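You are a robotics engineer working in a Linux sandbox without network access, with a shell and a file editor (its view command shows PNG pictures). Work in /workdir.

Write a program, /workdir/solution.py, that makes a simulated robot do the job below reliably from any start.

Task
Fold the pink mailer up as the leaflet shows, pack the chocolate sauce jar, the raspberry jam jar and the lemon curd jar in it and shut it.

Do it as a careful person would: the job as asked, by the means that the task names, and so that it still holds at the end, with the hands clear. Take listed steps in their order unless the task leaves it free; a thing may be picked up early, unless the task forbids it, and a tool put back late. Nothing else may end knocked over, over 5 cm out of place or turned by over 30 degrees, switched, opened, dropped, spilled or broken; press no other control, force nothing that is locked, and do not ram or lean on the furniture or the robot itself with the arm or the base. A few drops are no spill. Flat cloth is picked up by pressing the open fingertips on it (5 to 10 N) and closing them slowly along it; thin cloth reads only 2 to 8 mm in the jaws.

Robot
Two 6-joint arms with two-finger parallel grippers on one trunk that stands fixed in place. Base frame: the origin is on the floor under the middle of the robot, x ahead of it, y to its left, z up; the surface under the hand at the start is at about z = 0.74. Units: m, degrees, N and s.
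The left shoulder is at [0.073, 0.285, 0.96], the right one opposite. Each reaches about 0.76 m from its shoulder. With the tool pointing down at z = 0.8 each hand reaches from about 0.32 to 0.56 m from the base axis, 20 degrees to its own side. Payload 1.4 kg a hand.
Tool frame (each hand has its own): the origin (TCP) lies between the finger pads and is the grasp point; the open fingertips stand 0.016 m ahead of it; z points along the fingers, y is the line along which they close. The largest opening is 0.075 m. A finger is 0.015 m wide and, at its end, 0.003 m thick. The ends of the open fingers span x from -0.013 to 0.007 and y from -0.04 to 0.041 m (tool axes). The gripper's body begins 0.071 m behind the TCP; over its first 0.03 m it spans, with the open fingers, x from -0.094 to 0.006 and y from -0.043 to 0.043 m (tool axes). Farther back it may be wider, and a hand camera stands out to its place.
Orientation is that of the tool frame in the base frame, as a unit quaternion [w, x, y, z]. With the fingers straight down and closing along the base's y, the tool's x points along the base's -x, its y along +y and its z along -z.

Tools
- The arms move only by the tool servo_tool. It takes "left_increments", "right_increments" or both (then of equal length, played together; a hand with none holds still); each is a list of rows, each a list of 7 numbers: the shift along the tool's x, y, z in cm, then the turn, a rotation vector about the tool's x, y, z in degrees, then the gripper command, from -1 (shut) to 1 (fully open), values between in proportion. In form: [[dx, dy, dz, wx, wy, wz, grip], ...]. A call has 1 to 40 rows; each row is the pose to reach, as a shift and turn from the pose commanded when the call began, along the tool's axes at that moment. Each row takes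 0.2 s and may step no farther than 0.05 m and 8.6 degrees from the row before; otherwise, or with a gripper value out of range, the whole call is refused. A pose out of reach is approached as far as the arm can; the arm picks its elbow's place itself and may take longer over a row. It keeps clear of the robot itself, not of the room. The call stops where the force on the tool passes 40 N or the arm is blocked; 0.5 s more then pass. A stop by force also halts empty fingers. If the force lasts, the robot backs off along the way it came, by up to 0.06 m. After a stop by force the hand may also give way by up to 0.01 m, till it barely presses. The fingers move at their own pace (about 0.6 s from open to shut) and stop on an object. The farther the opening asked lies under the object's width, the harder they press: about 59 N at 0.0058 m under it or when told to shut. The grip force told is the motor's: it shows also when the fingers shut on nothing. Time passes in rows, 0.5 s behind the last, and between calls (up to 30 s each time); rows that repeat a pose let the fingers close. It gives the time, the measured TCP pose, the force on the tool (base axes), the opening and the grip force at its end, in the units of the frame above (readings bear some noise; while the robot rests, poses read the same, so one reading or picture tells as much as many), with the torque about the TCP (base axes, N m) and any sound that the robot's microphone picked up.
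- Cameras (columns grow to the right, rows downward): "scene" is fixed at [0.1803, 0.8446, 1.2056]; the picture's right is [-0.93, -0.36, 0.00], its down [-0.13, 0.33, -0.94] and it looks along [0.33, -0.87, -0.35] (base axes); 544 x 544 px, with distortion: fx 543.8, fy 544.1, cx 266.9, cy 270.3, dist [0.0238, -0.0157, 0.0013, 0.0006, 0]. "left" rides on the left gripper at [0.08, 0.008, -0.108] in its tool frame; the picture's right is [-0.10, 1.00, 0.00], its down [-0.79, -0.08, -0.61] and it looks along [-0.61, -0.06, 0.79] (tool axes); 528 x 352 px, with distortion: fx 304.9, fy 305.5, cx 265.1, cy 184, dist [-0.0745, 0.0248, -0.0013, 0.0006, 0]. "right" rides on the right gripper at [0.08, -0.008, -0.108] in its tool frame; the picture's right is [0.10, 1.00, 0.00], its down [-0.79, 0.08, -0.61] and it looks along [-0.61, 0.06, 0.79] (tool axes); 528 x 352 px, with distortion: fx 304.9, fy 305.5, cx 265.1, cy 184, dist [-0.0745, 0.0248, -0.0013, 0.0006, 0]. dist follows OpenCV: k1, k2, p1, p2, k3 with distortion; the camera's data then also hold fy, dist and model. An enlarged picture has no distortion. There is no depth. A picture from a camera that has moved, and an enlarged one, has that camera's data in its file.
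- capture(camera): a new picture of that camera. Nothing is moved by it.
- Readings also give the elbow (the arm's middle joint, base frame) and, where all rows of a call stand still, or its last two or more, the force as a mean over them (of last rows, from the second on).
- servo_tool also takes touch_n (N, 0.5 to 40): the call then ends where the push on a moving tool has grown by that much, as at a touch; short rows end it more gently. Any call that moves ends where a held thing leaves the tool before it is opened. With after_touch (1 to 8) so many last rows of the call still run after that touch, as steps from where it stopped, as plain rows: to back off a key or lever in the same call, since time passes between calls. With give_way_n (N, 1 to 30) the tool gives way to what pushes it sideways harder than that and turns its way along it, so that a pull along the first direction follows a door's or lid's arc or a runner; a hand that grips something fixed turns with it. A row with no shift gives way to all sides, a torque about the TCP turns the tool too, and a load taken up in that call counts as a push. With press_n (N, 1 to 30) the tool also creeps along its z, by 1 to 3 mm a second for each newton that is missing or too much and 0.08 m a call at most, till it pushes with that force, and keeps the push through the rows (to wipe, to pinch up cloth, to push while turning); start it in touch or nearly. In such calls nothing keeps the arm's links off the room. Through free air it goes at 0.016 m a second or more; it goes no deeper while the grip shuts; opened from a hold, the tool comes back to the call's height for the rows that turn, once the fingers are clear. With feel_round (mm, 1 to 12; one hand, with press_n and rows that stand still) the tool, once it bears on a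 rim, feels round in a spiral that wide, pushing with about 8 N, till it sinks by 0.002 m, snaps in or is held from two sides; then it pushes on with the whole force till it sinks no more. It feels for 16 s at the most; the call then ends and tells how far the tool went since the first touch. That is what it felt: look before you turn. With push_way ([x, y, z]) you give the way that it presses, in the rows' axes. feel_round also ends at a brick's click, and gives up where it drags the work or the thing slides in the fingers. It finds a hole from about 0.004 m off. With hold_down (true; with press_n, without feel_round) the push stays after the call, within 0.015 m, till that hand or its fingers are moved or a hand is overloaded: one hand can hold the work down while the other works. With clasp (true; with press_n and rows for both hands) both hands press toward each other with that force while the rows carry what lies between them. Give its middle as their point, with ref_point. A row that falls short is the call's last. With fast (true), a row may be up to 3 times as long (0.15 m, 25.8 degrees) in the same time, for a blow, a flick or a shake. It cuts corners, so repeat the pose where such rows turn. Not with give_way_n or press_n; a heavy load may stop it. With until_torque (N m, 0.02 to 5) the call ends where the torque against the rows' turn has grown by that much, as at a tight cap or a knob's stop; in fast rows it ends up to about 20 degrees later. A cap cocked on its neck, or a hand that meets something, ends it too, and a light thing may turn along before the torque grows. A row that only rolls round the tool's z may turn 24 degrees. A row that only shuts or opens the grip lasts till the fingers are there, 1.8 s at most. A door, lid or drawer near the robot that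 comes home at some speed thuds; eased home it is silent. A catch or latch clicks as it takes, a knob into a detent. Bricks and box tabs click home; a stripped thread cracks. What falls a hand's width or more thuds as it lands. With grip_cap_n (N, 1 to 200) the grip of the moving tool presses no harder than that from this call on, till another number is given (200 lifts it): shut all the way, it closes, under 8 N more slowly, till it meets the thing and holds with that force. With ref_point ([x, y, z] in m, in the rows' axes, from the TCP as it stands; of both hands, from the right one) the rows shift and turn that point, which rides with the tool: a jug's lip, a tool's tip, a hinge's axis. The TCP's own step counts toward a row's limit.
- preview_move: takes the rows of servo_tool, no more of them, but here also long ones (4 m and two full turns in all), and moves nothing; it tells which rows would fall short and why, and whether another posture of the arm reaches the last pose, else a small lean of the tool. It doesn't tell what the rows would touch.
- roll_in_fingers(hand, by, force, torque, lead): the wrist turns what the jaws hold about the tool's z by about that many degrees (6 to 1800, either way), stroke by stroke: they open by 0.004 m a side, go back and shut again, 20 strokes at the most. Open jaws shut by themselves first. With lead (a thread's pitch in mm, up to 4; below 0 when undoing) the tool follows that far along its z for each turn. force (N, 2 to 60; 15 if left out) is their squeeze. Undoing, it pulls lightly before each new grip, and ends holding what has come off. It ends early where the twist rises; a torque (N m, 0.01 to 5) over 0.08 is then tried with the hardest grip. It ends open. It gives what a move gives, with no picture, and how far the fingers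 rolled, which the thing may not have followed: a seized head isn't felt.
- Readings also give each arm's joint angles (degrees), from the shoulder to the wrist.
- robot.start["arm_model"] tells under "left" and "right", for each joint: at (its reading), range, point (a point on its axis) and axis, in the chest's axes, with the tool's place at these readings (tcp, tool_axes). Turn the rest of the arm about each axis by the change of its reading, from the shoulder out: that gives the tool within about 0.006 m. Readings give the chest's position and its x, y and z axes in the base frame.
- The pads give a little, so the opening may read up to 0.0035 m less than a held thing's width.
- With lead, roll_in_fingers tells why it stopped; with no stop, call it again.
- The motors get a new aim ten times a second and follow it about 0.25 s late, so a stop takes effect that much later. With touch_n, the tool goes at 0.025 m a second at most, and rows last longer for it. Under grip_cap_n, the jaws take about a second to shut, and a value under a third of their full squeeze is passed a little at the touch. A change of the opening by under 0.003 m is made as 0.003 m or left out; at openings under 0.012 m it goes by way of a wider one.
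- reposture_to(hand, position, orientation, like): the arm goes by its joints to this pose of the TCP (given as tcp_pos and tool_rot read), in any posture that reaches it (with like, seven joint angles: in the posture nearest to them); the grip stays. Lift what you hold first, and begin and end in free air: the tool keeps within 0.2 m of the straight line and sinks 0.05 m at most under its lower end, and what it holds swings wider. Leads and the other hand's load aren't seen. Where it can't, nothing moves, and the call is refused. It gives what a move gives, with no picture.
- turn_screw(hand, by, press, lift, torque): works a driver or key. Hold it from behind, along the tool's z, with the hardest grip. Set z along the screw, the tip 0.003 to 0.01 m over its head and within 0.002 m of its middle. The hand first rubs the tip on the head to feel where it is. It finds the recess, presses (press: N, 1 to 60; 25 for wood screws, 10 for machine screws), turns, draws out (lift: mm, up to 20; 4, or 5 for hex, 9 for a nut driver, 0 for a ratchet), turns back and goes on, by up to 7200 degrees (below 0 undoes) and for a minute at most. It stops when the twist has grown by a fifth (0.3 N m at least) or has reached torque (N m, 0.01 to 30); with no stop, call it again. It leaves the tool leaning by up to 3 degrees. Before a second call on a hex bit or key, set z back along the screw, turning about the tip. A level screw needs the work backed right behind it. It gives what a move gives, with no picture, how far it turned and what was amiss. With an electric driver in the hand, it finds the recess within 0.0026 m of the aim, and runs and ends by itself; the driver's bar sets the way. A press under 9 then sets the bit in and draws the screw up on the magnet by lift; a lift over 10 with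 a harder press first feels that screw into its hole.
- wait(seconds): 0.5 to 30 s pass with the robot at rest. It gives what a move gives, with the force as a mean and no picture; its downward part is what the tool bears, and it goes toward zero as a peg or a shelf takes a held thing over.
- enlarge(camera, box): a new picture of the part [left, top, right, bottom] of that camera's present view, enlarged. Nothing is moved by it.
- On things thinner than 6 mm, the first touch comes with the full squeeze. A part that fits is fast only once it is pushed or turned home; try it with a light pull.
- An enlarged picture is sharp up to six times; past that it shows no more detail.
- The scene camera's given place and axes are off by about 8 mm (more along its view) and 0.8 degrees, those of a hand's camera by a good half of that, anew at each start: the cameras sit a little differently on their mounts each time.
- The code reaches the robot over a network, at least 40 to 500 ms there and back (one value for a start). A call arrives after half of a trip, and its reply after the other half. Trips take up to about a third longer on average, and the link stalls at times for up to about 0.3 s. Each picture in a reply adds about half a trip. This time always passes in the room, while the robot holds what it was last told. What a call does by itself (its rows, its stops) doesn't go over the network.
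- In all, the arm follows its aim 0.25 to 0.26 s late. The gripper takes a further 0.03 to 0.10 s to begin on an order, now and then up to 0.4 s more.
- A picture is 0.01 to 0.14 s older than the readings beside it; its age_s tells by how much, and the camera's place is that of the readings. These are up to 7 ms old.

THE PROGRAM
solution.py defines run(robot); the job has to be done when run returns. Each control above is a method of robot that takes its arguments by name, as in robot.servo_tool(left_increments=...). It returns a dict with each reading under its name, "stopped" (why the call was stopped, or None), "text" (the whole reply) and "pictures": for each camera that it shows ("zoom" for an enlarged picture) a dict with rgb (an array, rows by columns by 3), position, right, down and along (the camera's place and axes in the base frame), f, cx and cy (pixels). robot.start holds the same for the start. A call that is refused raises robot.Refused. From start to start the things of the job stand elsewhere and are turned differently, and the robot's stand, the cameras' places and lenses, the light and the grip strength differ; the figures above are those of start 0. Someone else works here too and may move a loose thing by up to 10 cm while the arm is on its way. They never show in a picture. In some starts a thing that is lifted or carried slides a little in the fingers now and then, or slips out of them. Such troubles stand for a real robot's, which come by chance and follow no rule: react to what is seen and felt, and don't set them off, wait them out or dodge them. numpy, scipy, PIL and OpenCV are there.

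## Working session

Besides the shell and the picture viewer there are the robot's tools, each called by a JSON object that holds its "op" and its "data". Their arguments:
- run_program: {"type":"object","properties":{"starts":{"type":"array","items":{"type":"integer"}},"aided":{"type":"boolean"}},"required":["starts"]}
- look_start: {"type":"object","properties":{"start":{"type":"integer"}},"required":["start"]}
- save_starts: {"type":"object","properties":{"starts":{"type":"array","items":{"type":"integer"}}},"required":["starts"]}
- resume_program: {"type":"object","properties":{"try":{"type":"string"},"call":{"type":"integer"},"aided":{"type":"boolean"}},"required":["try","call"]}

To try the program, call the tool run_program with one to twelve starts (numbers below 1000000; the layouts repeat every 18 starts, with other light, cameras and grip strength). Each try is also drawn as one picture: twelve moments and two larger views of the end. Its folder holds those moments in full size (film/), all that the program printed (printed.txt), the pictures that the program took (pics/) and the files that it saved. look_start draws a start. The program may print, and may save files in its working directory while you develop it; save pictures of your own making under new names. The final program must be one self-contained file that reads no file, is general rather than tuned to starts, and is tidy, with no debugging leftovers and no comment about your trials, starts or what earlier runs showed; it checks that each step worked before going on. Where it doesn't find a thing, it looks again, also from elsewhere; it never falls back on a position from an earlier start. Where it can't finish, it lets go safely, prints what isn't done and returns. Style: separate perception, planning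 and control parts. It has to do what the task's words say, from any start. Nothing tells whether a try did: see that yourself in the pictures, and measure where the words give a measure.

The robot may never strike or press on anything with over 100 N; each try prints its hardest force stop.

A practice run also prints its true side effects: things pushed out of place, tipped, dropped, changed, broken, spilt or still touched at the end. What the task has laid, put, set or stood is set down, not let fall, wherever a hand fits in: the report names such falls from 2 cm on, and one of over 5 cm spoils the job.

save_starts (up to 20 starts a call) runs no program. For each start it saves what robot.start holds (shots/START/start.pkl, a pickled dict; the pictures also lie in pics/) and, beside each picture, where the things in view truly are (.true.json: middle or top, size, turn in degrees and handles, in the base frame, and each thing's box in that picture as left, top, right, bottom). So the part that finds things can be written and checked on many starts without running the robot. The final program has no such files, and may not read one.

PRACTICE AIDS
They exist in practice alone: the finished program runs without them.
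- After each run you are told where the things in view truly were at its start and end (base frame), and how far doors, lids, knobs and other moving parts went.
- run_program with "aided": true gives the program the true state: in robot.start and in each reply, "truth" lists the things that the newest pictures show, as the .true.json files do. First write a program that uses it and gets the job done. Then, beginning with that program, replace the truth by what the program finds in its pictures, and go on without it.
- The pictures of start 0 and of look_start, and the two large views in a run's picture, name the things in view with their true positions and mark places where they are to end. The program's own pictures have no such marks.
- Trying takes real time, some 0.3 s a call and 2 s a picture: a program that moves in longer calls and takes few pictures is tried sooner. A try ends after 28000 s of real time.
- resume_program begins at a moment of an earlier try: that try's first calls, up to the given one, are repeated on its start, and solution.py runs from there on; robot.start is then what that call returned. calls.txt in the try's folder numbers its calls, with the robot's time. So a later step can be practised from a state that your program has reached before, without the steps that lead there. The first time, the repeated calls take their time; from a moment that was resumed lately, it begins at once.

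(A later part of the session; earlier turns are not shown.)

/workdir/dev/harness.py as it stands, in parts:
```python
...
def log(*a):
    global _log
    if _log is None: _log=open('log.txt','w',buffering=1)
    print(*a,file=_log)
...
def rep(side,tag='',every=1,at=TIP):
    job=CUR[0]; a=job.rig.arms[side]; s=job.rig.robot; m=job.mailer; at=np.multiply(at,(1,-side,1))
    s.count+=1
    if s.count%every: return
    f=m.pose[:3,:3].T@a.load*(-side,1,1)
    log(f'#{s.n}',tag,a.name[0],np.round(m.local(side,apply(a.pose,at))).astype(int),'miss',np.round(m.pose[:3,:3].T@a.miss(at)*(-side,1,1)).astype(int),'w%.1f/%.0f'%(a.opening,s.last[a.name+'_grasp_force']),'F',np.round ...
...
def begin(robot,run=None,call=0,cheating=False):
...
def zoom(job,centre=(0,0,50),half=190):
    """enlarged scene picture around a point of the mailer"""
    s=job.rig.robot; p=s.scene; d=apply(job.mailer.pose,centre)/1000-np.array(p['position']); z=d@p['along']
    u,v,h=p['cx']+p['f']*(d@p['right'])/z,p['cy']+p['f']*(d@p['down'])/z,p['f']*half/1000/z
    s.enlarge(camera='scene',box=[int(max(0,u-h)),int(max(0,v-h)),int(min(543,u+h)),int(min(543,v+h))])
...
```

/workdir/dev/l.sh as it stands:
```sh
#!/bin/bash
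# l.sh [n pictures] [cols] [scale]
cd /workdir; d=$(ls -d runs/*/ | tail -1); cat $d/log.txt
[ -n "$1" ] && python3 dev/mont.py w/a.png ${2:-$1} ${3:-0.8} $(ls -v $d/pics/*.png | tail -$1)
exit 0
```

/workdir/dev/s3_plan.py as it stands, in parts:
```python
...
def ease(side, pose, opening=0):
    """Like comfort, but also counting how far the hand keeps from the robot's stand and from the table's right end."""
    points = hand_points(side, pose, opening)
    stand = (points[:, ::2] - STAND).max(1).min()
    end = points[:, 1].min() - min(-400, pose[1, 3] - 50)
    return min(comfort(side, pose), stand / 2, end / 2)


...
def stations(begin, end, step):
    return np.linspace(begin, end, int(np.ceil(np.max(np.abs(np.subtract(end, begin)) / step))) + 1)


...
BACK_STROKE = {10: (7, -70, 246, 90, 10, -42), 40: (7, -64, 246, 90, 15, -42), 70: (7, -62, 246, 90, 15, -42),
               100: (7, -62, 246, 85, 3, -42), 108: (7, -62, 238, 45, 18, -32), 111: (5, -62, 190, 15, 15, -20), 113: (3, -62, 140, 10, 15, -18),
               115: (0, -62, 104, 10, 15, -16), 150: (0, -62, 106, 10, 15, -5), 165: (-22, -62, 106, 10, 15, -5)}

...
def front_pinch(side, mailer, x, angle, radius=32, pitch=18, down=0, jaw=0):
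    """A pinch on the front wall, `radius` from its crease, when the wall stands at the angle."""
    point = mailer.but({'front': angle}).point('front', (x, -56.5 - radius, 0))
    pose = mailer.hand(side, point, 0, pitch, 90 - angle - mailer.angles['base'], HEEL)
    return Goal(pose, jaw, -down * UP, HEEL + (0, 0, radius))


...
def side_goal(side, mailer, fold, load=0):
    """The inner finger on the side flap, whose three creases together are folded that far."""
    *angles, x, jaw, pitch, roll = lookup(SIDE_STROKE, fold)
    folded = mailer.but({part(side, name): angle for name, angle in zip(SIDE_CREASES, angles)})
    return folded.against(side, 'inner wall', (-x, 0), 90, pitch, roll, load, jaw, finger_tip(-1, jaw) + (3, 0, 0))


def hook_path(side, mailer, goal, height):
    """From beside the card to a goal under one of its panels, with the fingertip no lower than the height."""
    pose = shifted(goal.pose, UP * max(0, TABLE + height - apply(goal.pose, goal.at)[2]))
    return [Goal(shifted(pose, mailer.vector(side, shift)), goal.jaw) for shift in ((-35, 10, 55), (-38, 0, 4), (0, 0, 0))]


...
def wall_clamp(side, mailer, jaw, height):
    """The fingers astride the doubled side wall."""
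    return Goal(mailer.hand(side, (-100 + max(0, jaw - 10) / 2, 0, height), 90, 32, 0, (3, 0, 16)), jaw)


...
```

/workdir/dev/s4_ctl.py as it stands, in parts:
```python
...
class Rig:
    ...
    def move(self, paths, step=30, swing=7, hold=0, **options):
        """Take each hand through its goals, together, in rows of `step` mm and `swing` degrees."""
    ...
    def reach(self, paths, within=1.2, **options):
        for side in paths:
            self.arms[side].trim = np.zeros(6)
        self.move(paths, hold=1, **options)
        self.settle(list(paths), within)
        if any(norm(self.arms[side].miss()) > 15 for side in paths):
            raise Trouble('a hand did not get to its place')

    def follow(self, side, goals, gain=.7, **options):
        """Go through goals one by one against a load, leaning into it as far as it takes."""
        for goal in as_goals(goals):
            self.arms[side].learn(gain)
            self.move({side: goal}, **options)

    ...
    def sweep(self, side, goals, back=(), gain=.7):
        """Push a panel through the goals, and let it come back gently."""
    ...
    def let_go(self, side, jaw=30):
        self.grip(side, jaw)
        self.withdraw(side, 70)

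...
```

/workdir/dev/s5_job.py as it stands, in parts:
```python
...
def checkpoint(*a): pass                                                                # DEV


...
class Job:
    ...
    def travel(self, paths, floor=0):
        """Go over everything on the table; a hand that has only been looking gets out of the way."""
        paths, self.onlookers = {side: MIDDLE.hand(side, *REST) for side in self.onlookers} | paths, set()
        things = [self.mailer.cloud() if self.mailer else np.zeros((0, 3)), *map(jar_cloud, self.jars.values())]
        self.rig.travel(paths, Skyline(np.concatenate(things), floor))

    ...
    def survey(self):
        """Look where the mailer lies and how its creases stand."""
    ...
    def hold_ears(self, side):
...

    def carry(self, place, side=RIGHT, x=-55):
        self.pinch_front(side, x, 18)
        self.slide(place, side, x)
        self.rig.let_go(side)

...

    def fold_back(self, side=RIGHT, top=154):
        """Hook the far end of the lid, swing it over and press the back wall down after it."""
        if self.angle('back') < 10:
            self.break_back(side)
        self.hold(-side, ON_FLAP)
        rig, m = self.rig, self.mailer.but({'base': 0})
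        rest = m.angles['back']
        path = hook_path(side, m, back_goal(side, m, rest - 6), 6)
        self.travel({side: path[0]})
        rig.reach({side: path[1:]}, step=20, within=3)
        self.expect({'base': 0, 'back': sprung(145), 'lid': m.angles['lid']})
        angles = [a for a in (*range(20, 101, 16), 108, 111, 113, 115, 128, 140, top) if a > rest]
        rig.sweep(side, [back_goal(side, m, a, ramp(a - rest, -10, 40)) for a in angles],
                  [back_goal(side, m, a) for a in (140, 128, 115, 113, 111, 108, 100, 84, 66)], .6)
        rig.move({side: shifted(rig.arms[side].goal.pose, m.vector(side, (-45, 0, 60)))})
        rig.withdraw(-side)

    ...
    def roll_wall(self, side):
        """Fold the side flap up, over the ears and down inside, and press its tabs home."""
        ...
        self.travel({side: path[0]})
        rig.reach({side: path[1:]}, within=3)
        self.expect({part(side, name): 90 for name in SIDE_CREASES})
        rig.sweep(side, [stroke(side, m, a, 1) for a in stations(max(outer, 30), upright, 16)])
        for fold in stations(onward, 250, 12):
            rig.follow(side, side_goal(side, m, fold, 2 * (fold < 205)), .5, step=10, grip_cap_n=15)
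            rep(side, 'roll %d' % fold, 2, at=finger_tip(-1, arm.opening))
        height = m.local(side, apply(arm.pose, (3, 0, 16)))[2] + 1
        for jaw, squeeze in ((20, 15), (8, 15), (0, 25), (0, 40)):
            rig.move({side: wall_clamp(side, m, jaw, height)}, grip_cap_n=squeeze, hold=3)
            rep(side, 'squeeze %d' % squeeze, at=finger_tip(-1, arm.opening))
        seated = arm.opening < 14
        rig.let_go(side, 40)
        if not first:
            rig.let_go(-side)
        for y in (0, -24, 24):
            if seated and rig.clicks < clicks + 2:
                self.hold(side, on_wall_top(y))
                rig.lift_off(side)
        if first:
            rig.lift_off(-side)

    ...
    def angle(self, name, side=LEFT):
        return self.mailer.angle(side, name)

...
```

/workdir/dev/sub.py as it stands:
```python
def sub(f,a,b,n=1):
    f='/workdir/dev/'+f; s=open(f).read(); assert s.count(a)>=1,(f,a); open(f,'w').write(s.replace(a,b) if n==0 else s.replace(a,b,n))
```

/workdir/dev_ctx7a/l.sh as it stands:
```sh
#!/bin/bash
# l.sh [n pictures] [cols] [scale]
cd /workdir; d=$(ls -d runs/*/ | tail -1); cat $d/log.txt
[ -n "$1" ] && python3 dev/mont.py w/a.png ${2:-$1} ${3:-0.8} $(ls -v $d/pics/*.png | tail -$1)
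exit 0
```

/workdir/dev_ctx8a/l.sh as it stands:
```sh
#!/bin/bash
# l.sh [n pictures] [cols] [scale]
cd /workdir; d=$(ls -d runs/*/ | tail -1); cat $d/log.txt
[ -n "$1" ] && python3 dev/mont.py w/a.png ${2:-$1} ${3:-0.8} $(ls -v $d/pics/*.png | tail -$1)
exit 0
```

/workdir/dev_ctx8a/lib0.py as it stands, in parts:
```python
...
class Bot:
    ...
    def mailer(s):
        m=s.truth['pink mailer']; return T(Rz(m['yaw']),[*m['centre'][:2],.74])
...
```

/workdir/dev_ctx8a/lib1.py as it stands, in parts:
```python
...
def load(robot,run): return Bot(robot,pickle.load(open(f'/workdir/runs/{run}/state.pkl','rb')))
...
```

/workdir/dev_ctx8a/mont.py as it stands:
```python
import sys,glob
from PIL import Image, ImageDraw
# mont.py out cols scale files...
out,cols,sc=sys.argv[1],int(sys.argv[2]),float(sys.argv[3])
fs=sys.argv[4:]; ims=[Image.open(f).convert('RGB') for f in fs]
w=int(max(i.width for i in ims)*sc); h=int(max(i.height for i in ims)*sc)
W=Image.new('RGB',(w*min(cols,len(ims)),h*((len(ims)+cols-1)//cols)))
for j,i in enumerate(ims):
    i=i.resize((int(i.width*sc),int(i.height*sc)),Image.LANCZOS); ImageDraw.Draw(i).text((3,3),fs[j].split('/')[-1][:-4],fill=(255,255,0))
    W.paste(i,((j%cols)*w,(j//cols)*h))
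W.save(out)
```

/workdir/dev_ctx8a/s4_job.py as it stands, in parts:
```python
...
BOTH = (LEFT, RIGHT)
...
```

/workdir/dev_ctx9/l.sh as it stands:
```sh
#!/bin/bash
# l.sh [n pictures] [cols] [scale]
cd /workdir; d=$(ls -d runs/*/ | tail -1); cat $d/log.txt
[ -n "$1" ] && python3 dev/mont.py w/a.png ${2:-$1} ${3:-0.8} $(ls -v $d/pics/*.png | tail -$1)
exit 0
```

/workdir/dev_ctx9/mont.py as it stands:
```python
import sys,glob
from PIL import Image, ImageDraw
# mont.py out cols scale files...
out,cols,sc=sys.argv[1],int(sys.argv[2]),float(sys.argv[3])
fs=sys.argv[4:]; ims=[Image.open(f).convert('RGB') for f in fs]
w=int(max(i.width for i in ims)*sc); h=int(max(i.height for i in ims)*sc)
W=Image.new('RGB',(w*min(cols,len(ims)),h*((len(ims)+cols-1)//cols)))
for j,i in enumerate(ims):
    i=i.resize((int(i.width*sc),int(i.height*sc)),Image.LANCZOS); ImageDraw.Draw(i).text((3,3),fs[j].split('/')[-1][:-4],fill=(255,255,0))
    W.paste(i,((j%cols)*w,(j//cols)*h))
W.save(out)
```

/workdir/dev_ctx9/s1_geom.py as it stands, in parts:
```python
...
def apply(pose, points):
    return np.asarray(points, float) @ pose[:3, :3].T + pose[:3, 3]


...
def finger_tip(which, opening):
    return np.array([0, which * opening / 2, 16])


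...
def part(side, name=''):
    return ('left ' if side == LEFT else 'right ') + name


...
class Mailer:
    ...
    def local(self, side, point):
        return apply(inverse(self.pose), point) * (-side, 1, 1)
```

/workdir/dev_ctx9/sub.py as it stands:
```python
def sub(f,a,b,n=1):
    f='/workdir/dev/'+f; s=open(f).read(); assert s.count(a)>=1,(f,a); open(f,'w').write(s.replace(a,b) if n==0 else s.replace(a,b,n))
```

```bash
cd /workdir && cat > /tmp/e.py <<'EOF'
import sys; sys.path.insert(0,'/workdir/dev')
from sub import sub
sub('s5_job.py',"""        for jaw, squeeze in ((20, 15), (8, 15), (0, 25), (0, 40)):
            rig.move({side: wall_clamp(side, m, jaw, height)}, grip_cap_n=squeeze, hold=3)
            rep(side, 'squeeze %d' % squeeze, at=finger_tip(-1, arm.opening))
""","""        for jaw, squeeze, sink in ((20, 15, 0), (7, 15, 0), (7, 35, 0), (7, 12, 0), (7, 12, 6), (7, 8, 10), (7, 5, 12)):
            rig.move({side: wall_clamp(side, m, jaw, height - sink)}, grip_cap_n=squeeze, step=4, hold=3)
            rep(side, 'squeeze %d' % squeeze, at=finger_tip(-1, arm.opening))
""")
sub('s5_job.py',"""        rig.let_go(side, 40)
        if not first:""","""        rig.let_go(side, 40)
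        rep(side, 'let go')
        if not first:""")
sub('s5_job.py',"""    def carry(self, place, side=RIGHT, x=-55):
""","""    def carry(self, place, x=-55):
        side = max(BOTH, key=lambda s: min(ease(s, front_pinch(s, m, x, 88).pose, 40) for m in (self.mailer, self.mailer.at(place))))
""")
sub('s3_plan.py',"""               100: (7, -62, 246, 85, 3, -42), 108: (7, -62, 238, 45, 18, -32), 111: (5, -62, 190, 15, 15, -20), 113: (3, -62, 140, 10, 15, -18),
               115: (0, -62, 104, 10, 15, -16), 150: (0, -62, 106, 10, 15, -5), 165: (-22, -62, 106, 10, 15, -5)}""",
"""               100: (7, -62, 246, 85, 3, -42), 104: (7, -62, 238, 45, 18, -32), 107: (5, -62, 190, 15, 15, -20),
               110: (3, -62, 136, 10, 15, -18), 150: (3, -62, 136, 10, 15, -5)}""")
sub('s5_job.py',"(*range(20, 101, 16), 108, 111, 113, 115, 128, 140, top)","(*range(20, 101, 16), 104, 107, 110, 121, 132, 142, top)")
sub('s5_job.py',"(140, 128, 115, 113, 111, 108, 100, 84, 66)","(140, 125, 110, 107, 104, 100, 84, 66)")
sub('s5_job.py',"def fold_back(self, side=RIGHT, top=154):","def fold_back(self, side=RIGHT, top=150):")
EOF
python3 /tmp/e.py
cat > solution.py <<'EOF'
import sys; sys.path.insert(0,'/workdir/dev')
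from harness import *
@guarded
def run(robot):
    job=begin(robot,'061_start17',517)
    job.roll_wall(RIGHT); job.survey(); checkpoint(job,'right')
    job.roll_wall(LEFT); job.survey(); checkpoint(job,'left')
EOF
```

```text
(no output)
```

{"op": "resume_program", "data": {"try": "061_start17", "call": 517, "aided": true}}

```text
start 17: the program ran to its end; ended at 1128 s after 141 calls; force stops 0; side effects: none; picture: runs/062_start17/film.png
truly, at the start (base frame, m): pink mailer middle [0.293, -0.003, 0.741], turned -59.0 degrees; chocolate sauce jar middle [0.574, -0.261, 0.759], turned -173.0 degrees; pink mailer inside top [0.296, -0.001, 0.743], turned -59.0 degrees; raspberry jam jar middle [0.471, 0.467, 0.759], turned -145.0 degrees; lemon curd jar middle [0.489, -0.231, 0.759], turned -58.0 degrees; pink mailer left outer wall middle [0.223, 0.113, 0.741], turned to -0.0 degrees (shut 90.0, open 0.0); pink mailer left wall top middle [0.205, 0.143, 0.741], turned to 0.0 degrees (shut 90.0, open 0.0); pink mailer left back ear middle [0.303, 0.149, 0.741], turned to 0.0 degrees (shut 90.0, open 0.0); pink mailer left inner wall middle [0.188, 0.172, 0.741], turned to 0.0 degrees (shut 90.0, open 0.0); pink mailer back wall middle [0.369, 0.043, 0.741], turned to -0.0 degrees (shut 90.0, open 0.0); pink mailer front wall middle [0.218, -0.048, 0.741], turned to 0.0 degrees (shut 90.0, open 0.0); pink mailer left lid wing middle [0.383, 0.186, 0.741], turned to 0.0 degrees (shut 90.0, open 0.0); pink mailer lid middle [0.442, 0.087, 0.741], turned to -0.0 degrees (shut 90.0, open 0.0); pink mailer right outer wall middle [0.362, -0.119, 0.741], turned to -0.0 degrees (shut 90.0, open 0.0); pink mailer right back ear middle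 [0.432, -0.065, 0.741], turned to 0.0 degrees (shut 90.0, open 0.0); pink mailer right front ear middle [0.283, -0.155, 0.741], turned to -0.0 degrees (shut 90.0, open 0.0)
truly, at the end (base frame, m): pink mailer middle [0.362, 0.055, 0.741], turned -85.0 degrees; chocolate sauce jar middle [0.45, -0.331, 0.759], turned -173.0 degrees; raspberry jam jar middle [0.471, 0.467, 0.759], turned -145.0 degrees; lemon curd jar middle [0.284, -0.324, 0.759], turned -173.0 degrees; pink mailer left lid wing middle [0.439, 0.178, 0.855], turned to 0.6 degrees (shut 90.0, open 0.0); pink mailer right wall top middle [0.374, -0.087, 0.794], turned to 50.7 degrees (shut 90.0, open 0.0); pink mailer left wall top middle [0.349, 0.197, 0.794], turned to 47.9 degrees (shut 90.0, open 0.0); pink mailer right inner wall middle [0.372, -0.056, 0.805], turned to 63.4 degrees (shut 90.0, open 0.0); pink mailer right lid wing middle [0.46, -0.052, 0.855], turned to 0.1 degrees (shut 90.0, open 0.0); pink mailer left inner wall middle [0.352, 0.166, 0.806], turned to 64.6 degrees (shut 90.0, open 0.0); pink mailer right outer wall middle [0.373, -0.068, 0.766], turned to 50.9 degrees (shut 90.0, open 0.0); pink mailer right front ear middle [0.332, -0.049, 0.777], turned to 87.7 degrees (shut 90.0, open 0.0); pink mailer left outer wall middle [0.351, 0.178, 0.766], turned to 51.5 degrees (shut 90.0, open 0.0); pink mailer left back ear middle [0.393, 0.157, 0.777], turned to 93.9 degrees (shut 90.0, open 0.0); pink mailer right back ear middle [0.411, -0.042, 0.777], turned to 86.3 degrees (shut 90.0, open 0.0); pink mailer left front ear middle [0.314, 0.152, 0.777], turned to 89.2 degrees (shut 90.0, open 0.0)
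truly, parts that move: pink mailer left outer wall turns from 90 (shut) to 0 (open) degrees: -0 at the start, -0.2 to 90.4 on the way, 51.5 at the end; pink mailer left wall top turns from 90 (shut) to 0 (open) degrees: 0 at the start, -0.5 to 47.9 on the way, 47.9 at the end; pink mailer left back ear turns from 90 (shut) to 0 (open) degrees: 0 at the start, -10.1 to 172 on the way, 93.9 at the end; pink mailer left inner wall turns from 90 (shut) to 0 (open) degrees: 0 at the start, -0.3 to 109.8 on the way, 64.6 at the end; pink mailer back wall turns from 90 (shut) to 0 (open) degrees: -0 at the start, -0.2 to 141.5 on the way, 74.6 at the end; pink mailer front wall turns from 90 (shut) to 0 (open) degrees: 0 at the start, 0 to 142.3 on the way, 77 at the end; pink mailer left lid wing turns from 90 (shut) to 0 (open) degrees: 0 at the start, 0 to 1.1 on the way, 0.6 at the end; pink mailer lid turns from 90 (shut) to 0 (open) degrees: -0 at the start, -0.8 to 9.6 on the way, -0.5 at the end
```

```bash
cd /workdir && dev/l.sh | grep "roll 2\|squeeze\|let go\|hold\|click\|==\|STOP\|FAIL\|error\|OOR" | cut -c1-170
```

```text
#544 roll 202 r [-55   4  56] miss [-1 -1 -3] w66.2/0 F [ 0 -1  4] (351 48 -90) low:32 lbe:101 back:84 front:86 row:85 rbe:95 rwt:74 riw:40
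#546 roll 226 r [-59   5  30] miss [ 0 -3  1] w49.3/1 F [-2 -1  2] (351 48 -90) low:32 lbe:101 back:84 front:87 row:88 rwt:90 riw:47
#548 roll 250 r [-72   4  14] miss [-2 -1  0] w32.0/1 F [-1 -1  2] (351 48 -90) low:32 lbe:101 back:84 front:87 row:89 rwt:93 riw:65 lfe:94
#549 squeeze 15 r [-81   4  14] miss [-3 -2  2] w22.7/12 F [-2 -1  3] (351 49 -90) low:32 lbe:102 back:84 front:87 row:90 rwt:84 riw:82 lfe:95
#550 squeeze 15 r [-84   4  14] miss [-7 -2  1] w19.4/10 F [0 1 2] (351 49 -90) low:32 lbe:102 back:84 front:87 row:89 rwt:79 riw:90 lfe:95
#551 squeeze 35 r [-94   4  14] miss [-2 -1  1] w8.6/39 F [1 1 1] (351 49 -90) low:32 lbe:102 back:84 front:87 row:90 rwt:70 riw:110 lfe:96
#552 squeeze 12 r [-94   4  14] miss [-2 -1  2] w8.6/39 F [2 1 2] (351 49 -90) low:32 lbe:102 back:84 front:87 row:90 rwt:70 riw:110 lfe:96
#553 squeeze 12 r [-94   3  14] miss [-2  0 -4] w8.6/39 F [0 0 7] (351 49 -90) low:32 lbe:102 back:84 front:87 row:90 rwt:70 riw:110 lfe:96
#554 squeeze 8 r [-94   3  14] miss [-1  0 -8] w8.6/39 F [-1 -1  9] (351 49 -90) low:32 lbe:102 back:84 front:87 row:90 rwt:70 riw:110 lfe:96
#555 squeeze 5 r [-95   3  13] miss [ -1   0 -10] w8.6/39 F [-1 -3 11] (351 49 -90) low:32 lbe:102 back:84 front:87 row:90 rwt:70 riw:110 lfe:96
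#558 let go r [-99 -34  72] miss [ 0 -1  1] w39.6/0 F [ 2  1 -1] (351 49 -90) low:32 lbe:103 back:84 front:87 row:90 rwt:69 riw:109 lfe:96
#564 hold r [-88   3  70] miss [-4 -3 -2] w0.0/46 F [ 0  1 15] (351 49 -90) low:32 lbe:103 back:85 front:87 row:90 rwt:70 riw:108 lfe:96
#570 hold r [-91 -24  69] miss [-1 -1 -2] w0.0/45 F [-1 -1 19] (351 50 -90) low:32 lbe:103 back:85 front:87 row:90 rwt:70 riw:107 lfe:96
#576 hold r [-91  25  69] miss [-1 -1 -2] w0.0/46 F [-1  0 17] (351 50 -90) low:32 lbe:104 back:85 front:87 row:90 rwt:70 riw:107 lfe:97
== CK 588 right t=999.6 (351 50 -90) low:34 back:85 front:87 row:90 rwt:70 riw:107
   error [-1.8 -0.8 -0.2] rfe+5 rbe+4
#613 roll 214 l [-55   2  43] miss [ 0  0 -2] w59.0/0 F [-2 -1  2] (352 50 -90) low:89 liw:39 back:82 front:89 row:87 rwt:58 riw:81
#615 roll 238 l [-64   7  23] miss [-1 -4 -4] w42.1/0 F [0 0 3] (352 50 -90) low:90 liw:58 back:83 front:89 row:87 rwt:59 riw:80
#617 squeeze 15 l [-84   5  16] miss [-1 -3  1] w20.9/11 F [0 1 3] (352 50 -90) low:90 liw:87 back:83 front:89 row:86 rwt:59 riw:80
#618 squeeze 15 l [-90   6  16] miss [-2 -3  1] w15.8/8 F [-1  0  1] (352 50 -90) low:90 liw:100 back:83 front:89 row:86 rwt:59 riw:80
#619 squeeze 35 l [-96   5  16] miss [ 0 -2  1] w8.6/35 F [0 2 1] (352 50 -90) low:90 liw:110 back:83 front:89 row:86 rwt:59 riw:80
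#620 squeeze 12 l [-96   5  16] miss [ 0 -2  1] w8.6/35 F [1 1 1] (352 50 -90) low:90 liw:110 back:83 front:89 row:86 rwt:59 riw:80
#621 squeeze 12 l [-96   4  16] miss [ 0 -2 -5] w8.6/36 F [-1 -1  7] (352 50 -90) low:90 liw:110 back:83 front:89 row:86 rwt:59 riw:80
#622 squeeze 8 l [-97   4  16] miss [ 1 -2 -9] w8.6/35 F [-1 -4 12] (352 50 -90) low:90 liw:110 back:83 front:89 row:86 rwt:59 riw:80
#623 squeeze 5 l [-97   4  16] miss [  1  -2 -11] w8.6/35 F [-2 -5 16] (352 49 -90) low:90 liw:110 back:83 front:89 row:86 rwt:59 riw:80
#626 let go l [-102  -32   66] miss [ 0 -3 -1] w39.6/0 F [0 2 0] (352 50 -90) low:74 liw:65 back:83 front:89 row:86 rwt:59 riw:80
#633 hold l [-78   4  69] miss [-14  -4  -2] w0.0/45 F [ 2  0 15] (359 49 -86) low:63 lbe:112 liw:67 back:76 front:78 row:51 rwt:51 riw:63 lfe:106
#641 hold l [-79 -20  69] miss [-13  -4  -2] w0.0/45 F [ 1  0 15] (360 48 -87) low:61 lbe:117 liw:66 back:77 front:78 row:51 rwt:51 riw:63 lfe:112
#648 hold l [-80  30  69] miss [-12  -6  -2] w0.0/45 F [ 1  0 15] (360 48 -87) low:61 lbe:117 liw:67 back:77 front:77 row:51 rwt:51 riw:63 lfe:112
== CK 658 left t=1127.4 (361 48 -87) low:52 lwt:48 liw:65 back:75 front:77 row:51 rwt:51 riw:63
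   error [-1.6 -0.5  0.2] rfe+22
```

```bash
cd /workdir && cat > /tmp/e.py <<'EOF'
import sys; sys.path.insert(0,'/workdir/dev')
from sub import sub
sub('s5_job.py',"((20, 15, 0), (7, 15, 0), (7, 35, 0), (7, 12, 0), (7, 12, 6), (7, 8, 10), (7, 5, 12))","((22, 15, 0), (14, 200, 0), (10.2 if first else 9.6, 200, 0), (10.2 if first else 9.6, 200, 5), (9 if first else 9.6, 200, 5))")
EOF
python3 /tmp/e.py
```

```text
(no output)
```

{"op": "resume_program", "data": {"try": "061_start17", "call": 517, "aided": true}}

```text
start 17: the program ran to its end; ended at 949 s after 46 calls; force stops 0; side effects: mailer right side is still touched; mailer right inner is still touched; mailer left dust is still touched; picture: runs/063_start17/film.png
truly, at the start (base frame, m): pink mailer middle [0.293, -0.003, 0.741], turned -59.0 degrees; chocolate sauce jar middle [0.574, -0.261, 0.759], turned -173.0 degrees; pink mailer inside top [0.296, -0.001, 0.743], turned -59.0 degrees; raspberry jam jar middle [0.471, 0.467, 0.759], turned -145.0 degrees; lemon curd jar middle [0.489, -0.231, 0.759], turned -58.0 degrees; pink mailer left outer wall middle [0.223, 0.113, 0.741], turned to -0.0 degrees (shut 90.0, open 0.0); pink mailer left wall top middle [0.205, 0.143, 0.741], turned to 0.0 degrees (shut 90.0, open 0.0); pink mailer left back ear middle [0.303, 0.149, 0.741], turned to 0.0 degrees (shut 90.0, open 0.0); pink mailer left inner wall middle [0.188, 0.172, 0.741], turned to 0.0 degrees (shut 90.0, open 0.0); pink mailer back wall middle [0.369, 0.043, 0.741], turned to -0.0 degrees (shut 90.0, open 0.0); pink mailer front wall middle [0.218, -0.048, 0.741], turned to 0.0 degrees (shut 90.0, open 0.0); pink mailer left lid wing middle [0.383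, 0.186, 0.741], turned to 0.0 degrees (shut 90.0, open 0.0); pink mailer lid middle [0.442, 0.087, 0.741], turned to -0.0 degrees (shut 90.0, open 0.0); pink mailer right outer wall middle [0.362, -0.119, 0.741], turned to -0.0 degrees (shut 90.0, open 0.0); pink mailer right back ear middle [0.432, -0.065, 0.741], turned to 0.0 degrees (shut 90.0, open 0.0); pink mailer right front ear middle [0.283, -0.155, 0.741], turned to -0.0 degrees (shut 90.0, open 0.0)
truly, at the end (base frame, m): pink mailer middle [0.412, 0.005, 0.844], turned -32.0 degrees; raspberry jam jar middle [0.471, 0.467, 0.759], turned -145.0 degrees; lemon curd jar middle [0.284, -0.324, 0.759], turned -173.0 degrees; pink mailer right outer wall middle [0.466, -0.026, 0.932], turned to 90.4 degrees (shut 90.0, open 0.0); pink mailer right inner wall middle [0.46, -0.022, 0.931], turned to 119.0 degrees (shut 90.0, open 0.0); pink mailer right front ear middle [0.443, -0.054, 0.933], turned to 89.9 degrees (shut 90.0, open 0.0); pink mailer right wall top middle [0.448, -0.012, 0.956], turned to 60.6 degrees (shut 90.0, open 0.0); pink mailer left back ear middle [0.348, 0.119, 0.788], turned to 1.4 degrees (shut 90.0, open 0.0); pink mailer left inner wall middle [0.268, 0.097, 0.744], turned to 6.9 degrees (shut 90.0, open 0.0); pink mailer left lid wing middle [0.349, 0.177, 0.855], turned to -45.7 degrees (shut 90.0, open 0.0); pink mailer left wall top middle [0.296, 0.078, 0.745], turned to 28.0 degrees (shut 90.0, open 0.0); pink mailer left outer wall middle [0.321, 0.062, 0.763], turned to 2.6 degrees (shut 90.0, open 0.0); pink mailer left front ear middle [0.308, 0.031, 0.811], turned to 88.5 degrees (shut 90.0, open 0.0); pink mailer front wall middle [0.363, -0.033, 0.872], turned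 to 82.2 degrees (shut 90.0, open 0.0); pink mailer back wall middle [0.431, 0.067, 0.866], turned to 81.7 degrees (shut 90.0, open 0.0); pink mailer right lid wing middle [0.487, 0.074, 0.998], turned to 0.1 degrees (shut 90.0, open 0.0)
truly, parts that move: pink mailer left outer wall turns from 90 (shut) to 0 (open) degrees: -0 at the start, -0 to 44.3 on the way, 2.6 at the end; pink mailer left wall top turns from 90 (shut) to 0 (open) degrees: 0 at the start, -0.4 to 29.3 on the way, 28 at the end; pink mailer left back ear turns from 90 (shut) to 0 (open) degrees: 0 at the start, 0 to 101 on the way, 1.4 at the end; pink mailer left inner wall turns from 90 (shut) to 0 (open) degrees: 0 at the start, -0.1 to 12.6 on the way, 6.9 at the end; pink mailer back wall turns from 90 (shut) to 0 (open) degrees: -0 at the start, -0 to 84.5 on the way, 81.7 at the end; pink mailer front wall turns from 90 (shut) to 0 (open) degrees: 0 at the start, 0 to 86.1 on the way, 82.2 at the end; pink mailer left lid wing turns from 90 (shut) to 0 (open) degrees: 0 at the start, -45.7 to 0.8 on the way, -45.7 at the end; pink mailer lid turns from 90 (shut) to 0 (open) degrees: -0 at the start, -0.7 to -0 on the way, -0.7 at the end
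```

```bash
cd /workdir && dev/l.sh | grep "roll 25\|squeeze\|let go\|hold\|click\|==\|STOP\|FAIL\|error\|OOR" | cut -c1-170
```

```text
#548 roll 250 r [-74   5  15] miss [-1 -3 -1] w30.6/1 F [2 1 1] (351 49 -90) low:32 lbe:101 back:84 front:86 row:89 rwt:93 riw:66 lfe:95
#549 squeeze 15 r [-80   4  15] miss [-2 -2  1] w23.0/11 F [-1 -1  3] (351 49 -90) low:32 lbe:101 back:84 front:86 row:90 rwt:84 riw:81 lfe:95
#550 STOP stopped in row 3 (right hand): the held thing left the tool; the commanded pose is now the measured one
#551 squeeze 200 r [-88   4  15] miss [-3 -2  1] w14.0/4 F [1 1 3] (351 50 -91) low:32 back:82 front:82 row:90 rwt:71 riw:104
#552 STOP stopped in row 3 (right hand): the held thing left the tool; the commanded pose is now the measured one
#553 squeeze 200 r [-96   1  13] miss [1 2 3] w10.4/3 F [0 0 0] (350 47 -91) low:32 back:82 front:82 row:90 rwt:69 riw:110
#554 squeeze 200 r [-96   0  12] miss [ 1  2 -1] w10.4/2 F [-1 -1  4] (350 47 -91) low:32 back:82 front:82 row:90 rwt:69 riw:110
#555 STOP stopped in row 2 (right hand): the held thing left the tool; the commanded pose is now the measured one
#556 squeeze 200 r [-96   1  10] miss [1 2 1] w9.4/6 F [0 0 3] (350 48 -91) low:32 back:82 front:82 row:90 rwt:70 riw:110
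#559  > right hand OOR: row 3 (row 3: the arm would meet the robot's body; short by 0.01 m and 0.0 degrees)
#560 let go r [-102  -24   49] miss [  2 -12  20] w40.3/0 F [0 0 0] (334 26 -96 tilt9) low:34 lbe:74 back:82 front:82 row:88 rwt:65 riw:85
#563 STOP stopped in row 4 (right hand): the arm was blocked; the commanded pose is now the measured one
FAILED ^^^^^^^^^^^^^^^^^^^^
    self.move({side: self.arms[side].goal for side in late}, hold=1)
```

```bash
cd /workdir && python3 - <<'EOF'
import json,glob
for st in (9,14,17,0,3):
    T={t['name']:t for f in glob.glob(f'shots/{st}/pics/*.true.json') for t in json.load(open(f))['things']}
    print(st,[(k[11:],T[k].get('size')) for k in T if k.startswith('pink') and ('inner' in k or k=='pink mailer' or 'top' in k)])
EOF
cat > solution.py <<'EOF'
import sys; sys.path.insert(0,'/workdir/dev')
from harness import *
@guarded
def run(robot):
    job=begin(robot,'061_start17',517); self=job; side=RIGHT; s=job.rig.robot
    rig, arm = self.rig, self.rig.arms[side]
    self.hold_ears(-side)
    m = self.mailer
    outer, *curl = (m.angle(side, name) for name in SIDE_CREASES)
    stroke, upright, onward =(side_goal, 117, 130)
    path = hook_path(side, m, stroke(side, m, max(outer - 15, 14)), 8)
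    self.travel({side: path[0]})
    rig.reach({side: path[1:]}, within=3)
    rig.sweep(side, [stroke(side, m, a, 1) for a in stations(max(outer, 30), upright, 16)])
    for fold in stations(onward, 250, 12):
        rig.follow(side, side_goal(side, m, fold, 2 * (fold < 205)), .5, step=10, grip_cap_n=15)
    height = m.local(side, apply(arm.pose, (3, 0, 16)))[2] + 1
    def show(tag):
        a,b,c=np.radians([s.ang[part(side,n)] for n in SIDE_CREASES])
        log('X',s.n,tag,'w%.1f/%.0f'%(arm.opening,s.last['right_grasp_force']),np.degrees([a,b,c]),'tab x %.2f z %.2f'%(103.3+63*np.cos(a)+6.7*np.cos(a+b)+63*np.cos(a+b+c),1.5+63*np.sin(a)+6.7*np.sin(a+b)+63*np.sin(a+b+c)),np.round(m.local(side,apply(arm.pose,(3,0,16)))),arm.load[2],s.ang['front'],s.ang['back'])
    for jaw,sq in ((22,15),(15,200),(11.5,200),(15,200),(11,200),(15,200),(10.5,200),(15,200),(10,200),(15,200),(9.4,200),(15,200),(8.6,200)):
        rig.move({side: wall_clamp(side, m, jaw, height)}, grip_cap_n=sq, step=4, hold=3); show(jaw)
    checkpoint(job,'clamped')
    zoom(job,(100,0,30),75)
    for dz in (-8,4,-10):
        rig.move({side: wall_clamp(side, m, 8.6, height+dz)}, step=4, hold=2); show(dz)
EOF
```

```text
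9 [('', [0.206, 0.113, 0.003]), (' left wall top', None), (' left inner wall', None), (' right inner wall', None), (' right wall top', None)]
14 [('', [0.206, 0.113, 0.003]), (' left wall top', None), (' left inner wall', None), (' right wall top', None)]
17 [('', [0.206, 0.113, 0.003]), (' left wall top', None), (' left inner wall', None)]
0 [('', [0.206, 0.113, 0.003]), (' right inner wall', None), (' left wall top', None), (' right wall top', None), (' left inner wall', None)]
3 [('', [0.206, 0.113, 0.003]), (' left wall top', None), (' left inner wall', None)]
```

{"op": "resume_program", "data": {"try": "061_start17", "call": 517, "aided": true}}

```text
start 17: the program ran to its end; ended at 957 s after 54 calls; force stops 0; side effects: mailer right side is still touched; mailer right inner is still touched; mailer left inner is still touched; picture: runs/064_start17/film.png
truly, at the start (base frame, m): pink mailer middle [0.293, -0.003, 0.741], turned -59.0 degrees; chocolate sauce jar middle [0.574, -0.261, 0.759], turned -173.0 degrees; pink mailer inside top [0.296, -0.001, 0.743], turned -59.0 degrees; raspberry jam jar middle [0.471, 0.467, 0.759], turned -145.0 degrees; lemon curd jar middle [0.489, -0.231, 0.759], turned -58.0 degrees; pink mailer left outer wall middle [0.223, 0.113, 0.741], turned to -0.0 degrees (shut 90.0, open 0.0); pink mailer left wall top middle [0.205, 0.143, 0.741], turned to 0.0 degrees (shut 90.0, open 0.0); pink mailer left back ear middle [0.303, 0.149, 0.741], turned to 0.0 degrees (shut 90.0, open 0.0); pink mailer left inner wall middle [0.188, 0.172, 0.741], turned to 0.0 degrees (shut 90.0, open 0.0); pink mailer back wall middle [0.369, 0.043, 0.741], turned to -0.0 degrees (shut 90.0, open 0.0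); pink mailer front wall middle [0.218, -0.048, 0.741], turned to 0.0 degrees (shut 90.0, open 0.0); pink mailer left lid wing middle [0.383, 0.186, 0.741], turned to 0.0 degrees (shut 90.0, open 0.0); pink mailer lid middle [0.442, 0.087, 0.741], turned to -0.0 degrees (shut 90.0, open 0.0); pink mailer right outer wall middle [0.362, -0.119, 0.741], turned to -0.0 degrees (shut 90.0, open 0.0); pink mailer right back ear middle [0.432, -0.065, 0.741], turned to 0.0 degrees (shut 90.0, open 0.0); pink mailer right front ear middle [0.283, -0.155, 0.741], turned to -0.0 degrees (shut 90.0, open 0.0)
truly, at the end (base frame, m): pink mailer middle [0.35, 0.051, 0.742], turned -88.0 degrees; chocolate sauce jar middle [0.45, -0.331, 0.759], turned -173.0 degrees; pink mailer inside top [0.354, 0.051, 0.743], turned -88.0 degrees; raspberry jam jar middle [0.471, 0.467, 0.759], turned -145.0 degrees; lemon curd jar middle [0.284, -0.324, 0.759], turned -173.0 degrees; pink mailer right outer wall middle [0.353, -0.052, 0.773], turned to 90.1 degrees (shut 90.0, open 0.0); pink mailer right inner wall middle [0.353, -0.046, 0.776], turned to 110.9 degrees (shut 90.0, open 0.0); pink mailer right front ear middle [0.317, -0.05, 0.775], turned to 89.6 degrees (shut 90.0, open 0.0); pink mailer right wall top middle [0.353, -0.048, 0.806], turned to 69.2 degrees (shut 90.0, open 0.0); pink mailer left back ear middle [0.383, 0.154, 0.775], turned to 86.5 degrees (shut 90.0, open 0.0); pink mailer left front ear middle [0.312, 0.151, 0.775], turned to 88.7 degrees (shut 90.0, open 0.0); pink mailer left outer wall middle [0.347, 0.182, 0.758], turned to 31.6 degrees (shut 90.0, open 0.0); pink mailer left wall top middle [0.346, 0.211, 0.776], turned to -0.4 degrees (shut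 90.0, open 0.0); pink mailer left lid wing middle [0.419, 0.169, 0.859], turned to 0.7 degrees (shut 90.0, open 0.0); pink mailer left inner wall middle [0.345, 0.241, 0.794], turned to -0.1 degrees (shut 90.0, open 0.0); pink mailer back wall middle [0.411, 0.053, 0.773], turned to 82.5 degrees (shut 90.0, open 0.0)
truly, parts that move: pink mailer left outer wall turns from 90 (shut) to 0 (open) degrees: -0 at the start, -0 to 44.3 on the way, 31.6 at the end; pink mailer left wall top turns from 90 (shut) to 0 (open) degrees: 0 at the start, -0.4 to 1.2 on the way, -0.4 at the end; pink mailer left back ear turns from 90 (shut) to 0 (open) degrees: 0 at the start, 0 to 100.1 on the way, 86.5 at the end; pink mailer left inner wall turns from 90 (shut) to 0 (open) degrees: 0 at the start, -0.1 to 1.3 on the way, -0.1 at the end; pink mailer back wall turns from 90 (shut) to 0 (open) degrees: -0 at the start, -0 to 84.5 on the way, 82.5 at the end; pink mailer front wall turns from 90 (shut) to 0 (open) degrees: 0 at the start, 0 to 86.7 on the way, 82.4 at the end; pink mailer left lid wing turns from 90 (shut) to 0 (open) degrees: 0 at the start, 0 to 0.8 on the way, 0.7 at the end; pink mailer lid turns from 90 (shut) to 0 (open) degrees: -0 at the start, -0.7 to -0 on the way, -0.7 at the end
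```

```bash
cd /workdir && dev/l.sh 1 1 1 | grep "^X\|click\|==\|FAIL\|OOR" | cut -c1-170
```

```text
X 549 22 w24.1/9 [89.4 86.2 78.8] tab x 80.34 z 4.33 [-92.   2.  12.] 2.0 86.7 84.4
X 551 15 w14.8/4 [ 89.5  71.2 103.1] tab x 90.72 z 4.08 [-94.   2.  12.] 2.4 84.8 82.3
X 553 11.5 w11.5/2 [ 89.8  69.5 108.1] tab x 94.39 z 3.93 [-98.  -1.  10.] 1.1 82.4 82.2
X 554 15 w14.8/0 [ 89.8  69.5 108.1] tab x 94.39 z 3.93 [-99.  -3.   9.] 0.0 82.4 82.2
X 556 11 w11.2/3 [ 89.9  69.4 108.7] tab x 94.94 z 3.91 [-100.   -2.    9.] 2.2 82.4 82.3
X 557 15 w15.1/1 [ 89.7  69.5 107.3] tab x 93.52 z 4.00 [-100.   -3.    8.] 0.6 82.4 82.3
X 558 10.5 w10.8/3 [ 89.9  69.3 109.3] tab x 95.50 z 3.90 [-101.   -3.    8.] 1.5 82.4 82.3
X 559 15 w14.8/0 [ 89.8  69.5 108.4] tab x 94.72 z 3.92 [-102.   -4.    8.] 0.9 82.4 82.3
X 561 10 w9.4/1 [ 90.   69.6 110.4] tab x 97.02 z 3.84 [-103.   -4.    8.] 0.1 82.4 82.4
X 562 15 w14.8/1 [ 89.8  69.5 107.6] tab x 93.85 z 3.96 [-102.   -5.    7.] 0.3 82.4 82.4
X 563 9.4 w9.4/2 [ 90.   69.7 110.3] tab x 97.02 z 3.82 [-102.   -4.    7.] 0.7 82.4 82.4
X 564 15 w15.5/0 [ 89.8  69.5 107.8] tab x 94.07 z 3.95 [-103.   -5.    7.] 1.4 82.4 82.4
X 567 8.6 w8.3/59 [ 90.   69.2 110.9] tab x 97.15 z 3.88 [-103.   -5.    7.] 0.7 82.4 82.5
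== CK 567 clamped t=950.9 (349 45 -91) low:32 back:82 front:82 row:90 rwt:69 riw:111
X 569 -8 w8.3/59 [ 90.   69.2 110.8] tab x 97.04 z 3.88 [-103.   -5.    7.] 6.2 82.4 82.5
X 570 4 w8.3/60 [ 90.   69.1 110.9] tab x 97.04 z 3.89 [-103.   -5.    8.] -0.8 82.4 82.5
X 571 -10 w8.3/58 [ 90.1  69.2 110.9] tab x 97.14 z 3.87 [-103.   -6.    7.] 8.0 82.4 82.5
```

View /workdir/w/a.png

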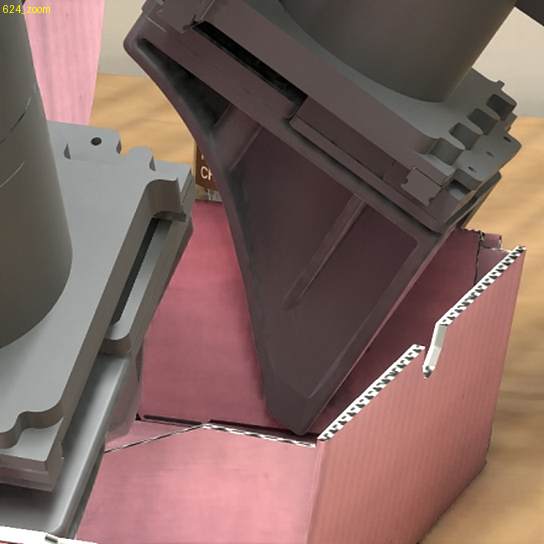

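```bash
cd /workdir && ls runs/064_start17 | head; sed -n '546,553p' runs/064_start17/calls.txt | cut -c1-330; cat dev/coll.py | head -50
```

```text
calls.txt
ck_567.pkl
film
film.png
log.txt
pics
printed.txt
shots_567.pkl
solution.py
546 919.3 s servo_tool
547 921.1 s servo_tool
548 922.6 s servo_tool
549 924.2 s servo_tool
550 925.8 s servo_tool
551 927.6 s servo_tool
552 928.5 s servo_tool
553 930.6 s servo_tool
"""Development only: clearance of the hand from the card."""
from s1_geom import *
from scipy.spatial import ConvexHull, Delaunay
from scipy.ndimage import distance_transform_edt
np.set_printoptions(precision=1, suppress=True, linewidth=170)
DT=np.array([distance_transform_edt(PANEL_MAP!=k)/2 for k in range(len(NAMES))])
def surf(pts,step):
    pts=np.array(pts,float); h=ConvexHull(pts); out=[]
    for a,b,c in pts[h.simplices]:
        n=int(max(norm(a-b),norm(b-c),norm(a-c))/step)+1
        out+=[a+(b-a)*i/n+(c-a)*j/n for i in range(n+1) for j in range(n+1-i)]
    out=np.array(out); return out[np.unique(np.round(out/step*1.3),axis=0,return_index=True)[1]]
def box(x,y,z): return [(a,b,c) for a in x for b in y for c in z]
F1=surf([(5,0,16),(5,2.4,16),(-4,0,16),(-4,2.4,16),(5,7,-11),(5,0,-11),(-15,0,4),(-15,3,4),(-29,0,-11),(-29,5,-11)],2)
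F2=surf([(5,7,-11),(5,1,-11),(-29,1,-11),(-29,5,-11),(5,22.4,-48),(5,2.5,-48),(-45,1.5,-27),(-76,2.5,-48),(-76,18,-48)],4)
F3=surf([(5,22.4,-48),(5,2.5,-48),(-76,2.5,-48),(-76,18,-48),(5,22.4,-71),(5,2.5,-71),(-94,2.5,-57),(-94,20,-57),(-94,20,-71),(-94,2.5,-71)],4)
FING=np.r_[F1,F2,F3]
cyl=lambda x,r,zs:[(x+r*np.cos(a),r*np.sin(a),z) for a in np.arange(0,6.28,.52) for z in zs]
BODY=np.r_[surf(box((-94,6),(-43,43),(-71,-101)),5),surf(cyl(-44,32,(-101,-200)),6)]
CAM=np.r_[surf(box((72,102),(-22,22),(-100,-135)),5),surf(box((0,72),(-8,8),(-110,-125)),5)]
def cloud(opening):
    f=FING+(0,opening/2,0); pts=np.r_[f,f*(1,-1,1),BODY,CAM]
    lab=np.r_[np.where(np.r_[FING,FING][:,2]>8,0,1),np.full(len(BODY),2),np.full(len(CAM),3)]
    return pts,lab
LAB=['tip','finger','body','cam','wrist']
JARS=[]
SIDE=[LEFT]
HOUS=surf([(x,30*np.cos(a),30*np.sin(a)) for a in np.arange(0,6.28,.52) for x in (-45,76)],8)
def housing(pose):
    _,p,ax=arm_chain(SIDE[0],joints_for(SIDE[0],pose)[0]); x=-ax[4]
    if x@(p[4]-p[0])<0: x=-x
    y=np.cross(ax[5],x); return apply(inverse(pose),p[4]+HOUS@np.array([x,y,np.cross(x,y)]))
def distances(m,pose,opening):
    pts,lab=cloud(opening); h=housing(pose); pts=np.r_[pts,h]; lab=np.r_[lab,np.full(len(h),4)]; P=apply(inverse(m.pose)@pose,pts); fr=panel_frames(m.angles); D=[]
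    for k in range(len(NAMES)):
        L=apply(inverse(fr[k]),P); c=np.round((L[:,:2]+MAP_ORIGIN)*2).astype(int); cc=np.clip(c,0,np.array(PANEL_MAP.shape[::-1])-1)
        D.append(np.hypot(DT[k][cc[:,1],cc[:,0]]+norm(c-cc)/2,np.maximum(np.abs(L[:,2])-1.5,0)))
    D.append(P[:,2]); D.append(np.min([np.hypot(np.maximum(norm(P[:,:2]-j)-22,0),np.maximum(P[:,2]-42,0)) for j in JARS]+[np.full(len(P),999)],axis=0)); return np.array(D),lab,pts
def clear(m,pose,opening,skip=()):
    """smallest clearance per hand part; skip: panels that the fingers may touch"""
    D,lab,pts=distances(m,pose,opening); out={}
    for j,l in enumerate(LAB):
        d=D[:,lab==j].min(1)
        if j<2:
            for n in skip: d[(NAMES+['table','jar']).index(n)]=999
        out[l]=(round(float(d.min())),(NAMES+['table','jar'])[d.argmin()])
    return out
def show(m,spec,opening=0,skip=(),side=LEFT,**k):
    g=m.hand(side,*spec,**k); c=clear(m,g,opening,skip); W=arm_chain(side,joints_for(side,g)[0])[1]
    print(np.round(spec[0]).astype(int),spec[1:],'cf%d'%comfort(side,g),' '.join(f'{l}:{d}({n})' for l,(d,n) in c.items()),'W',W[5].round().astype(int))
```

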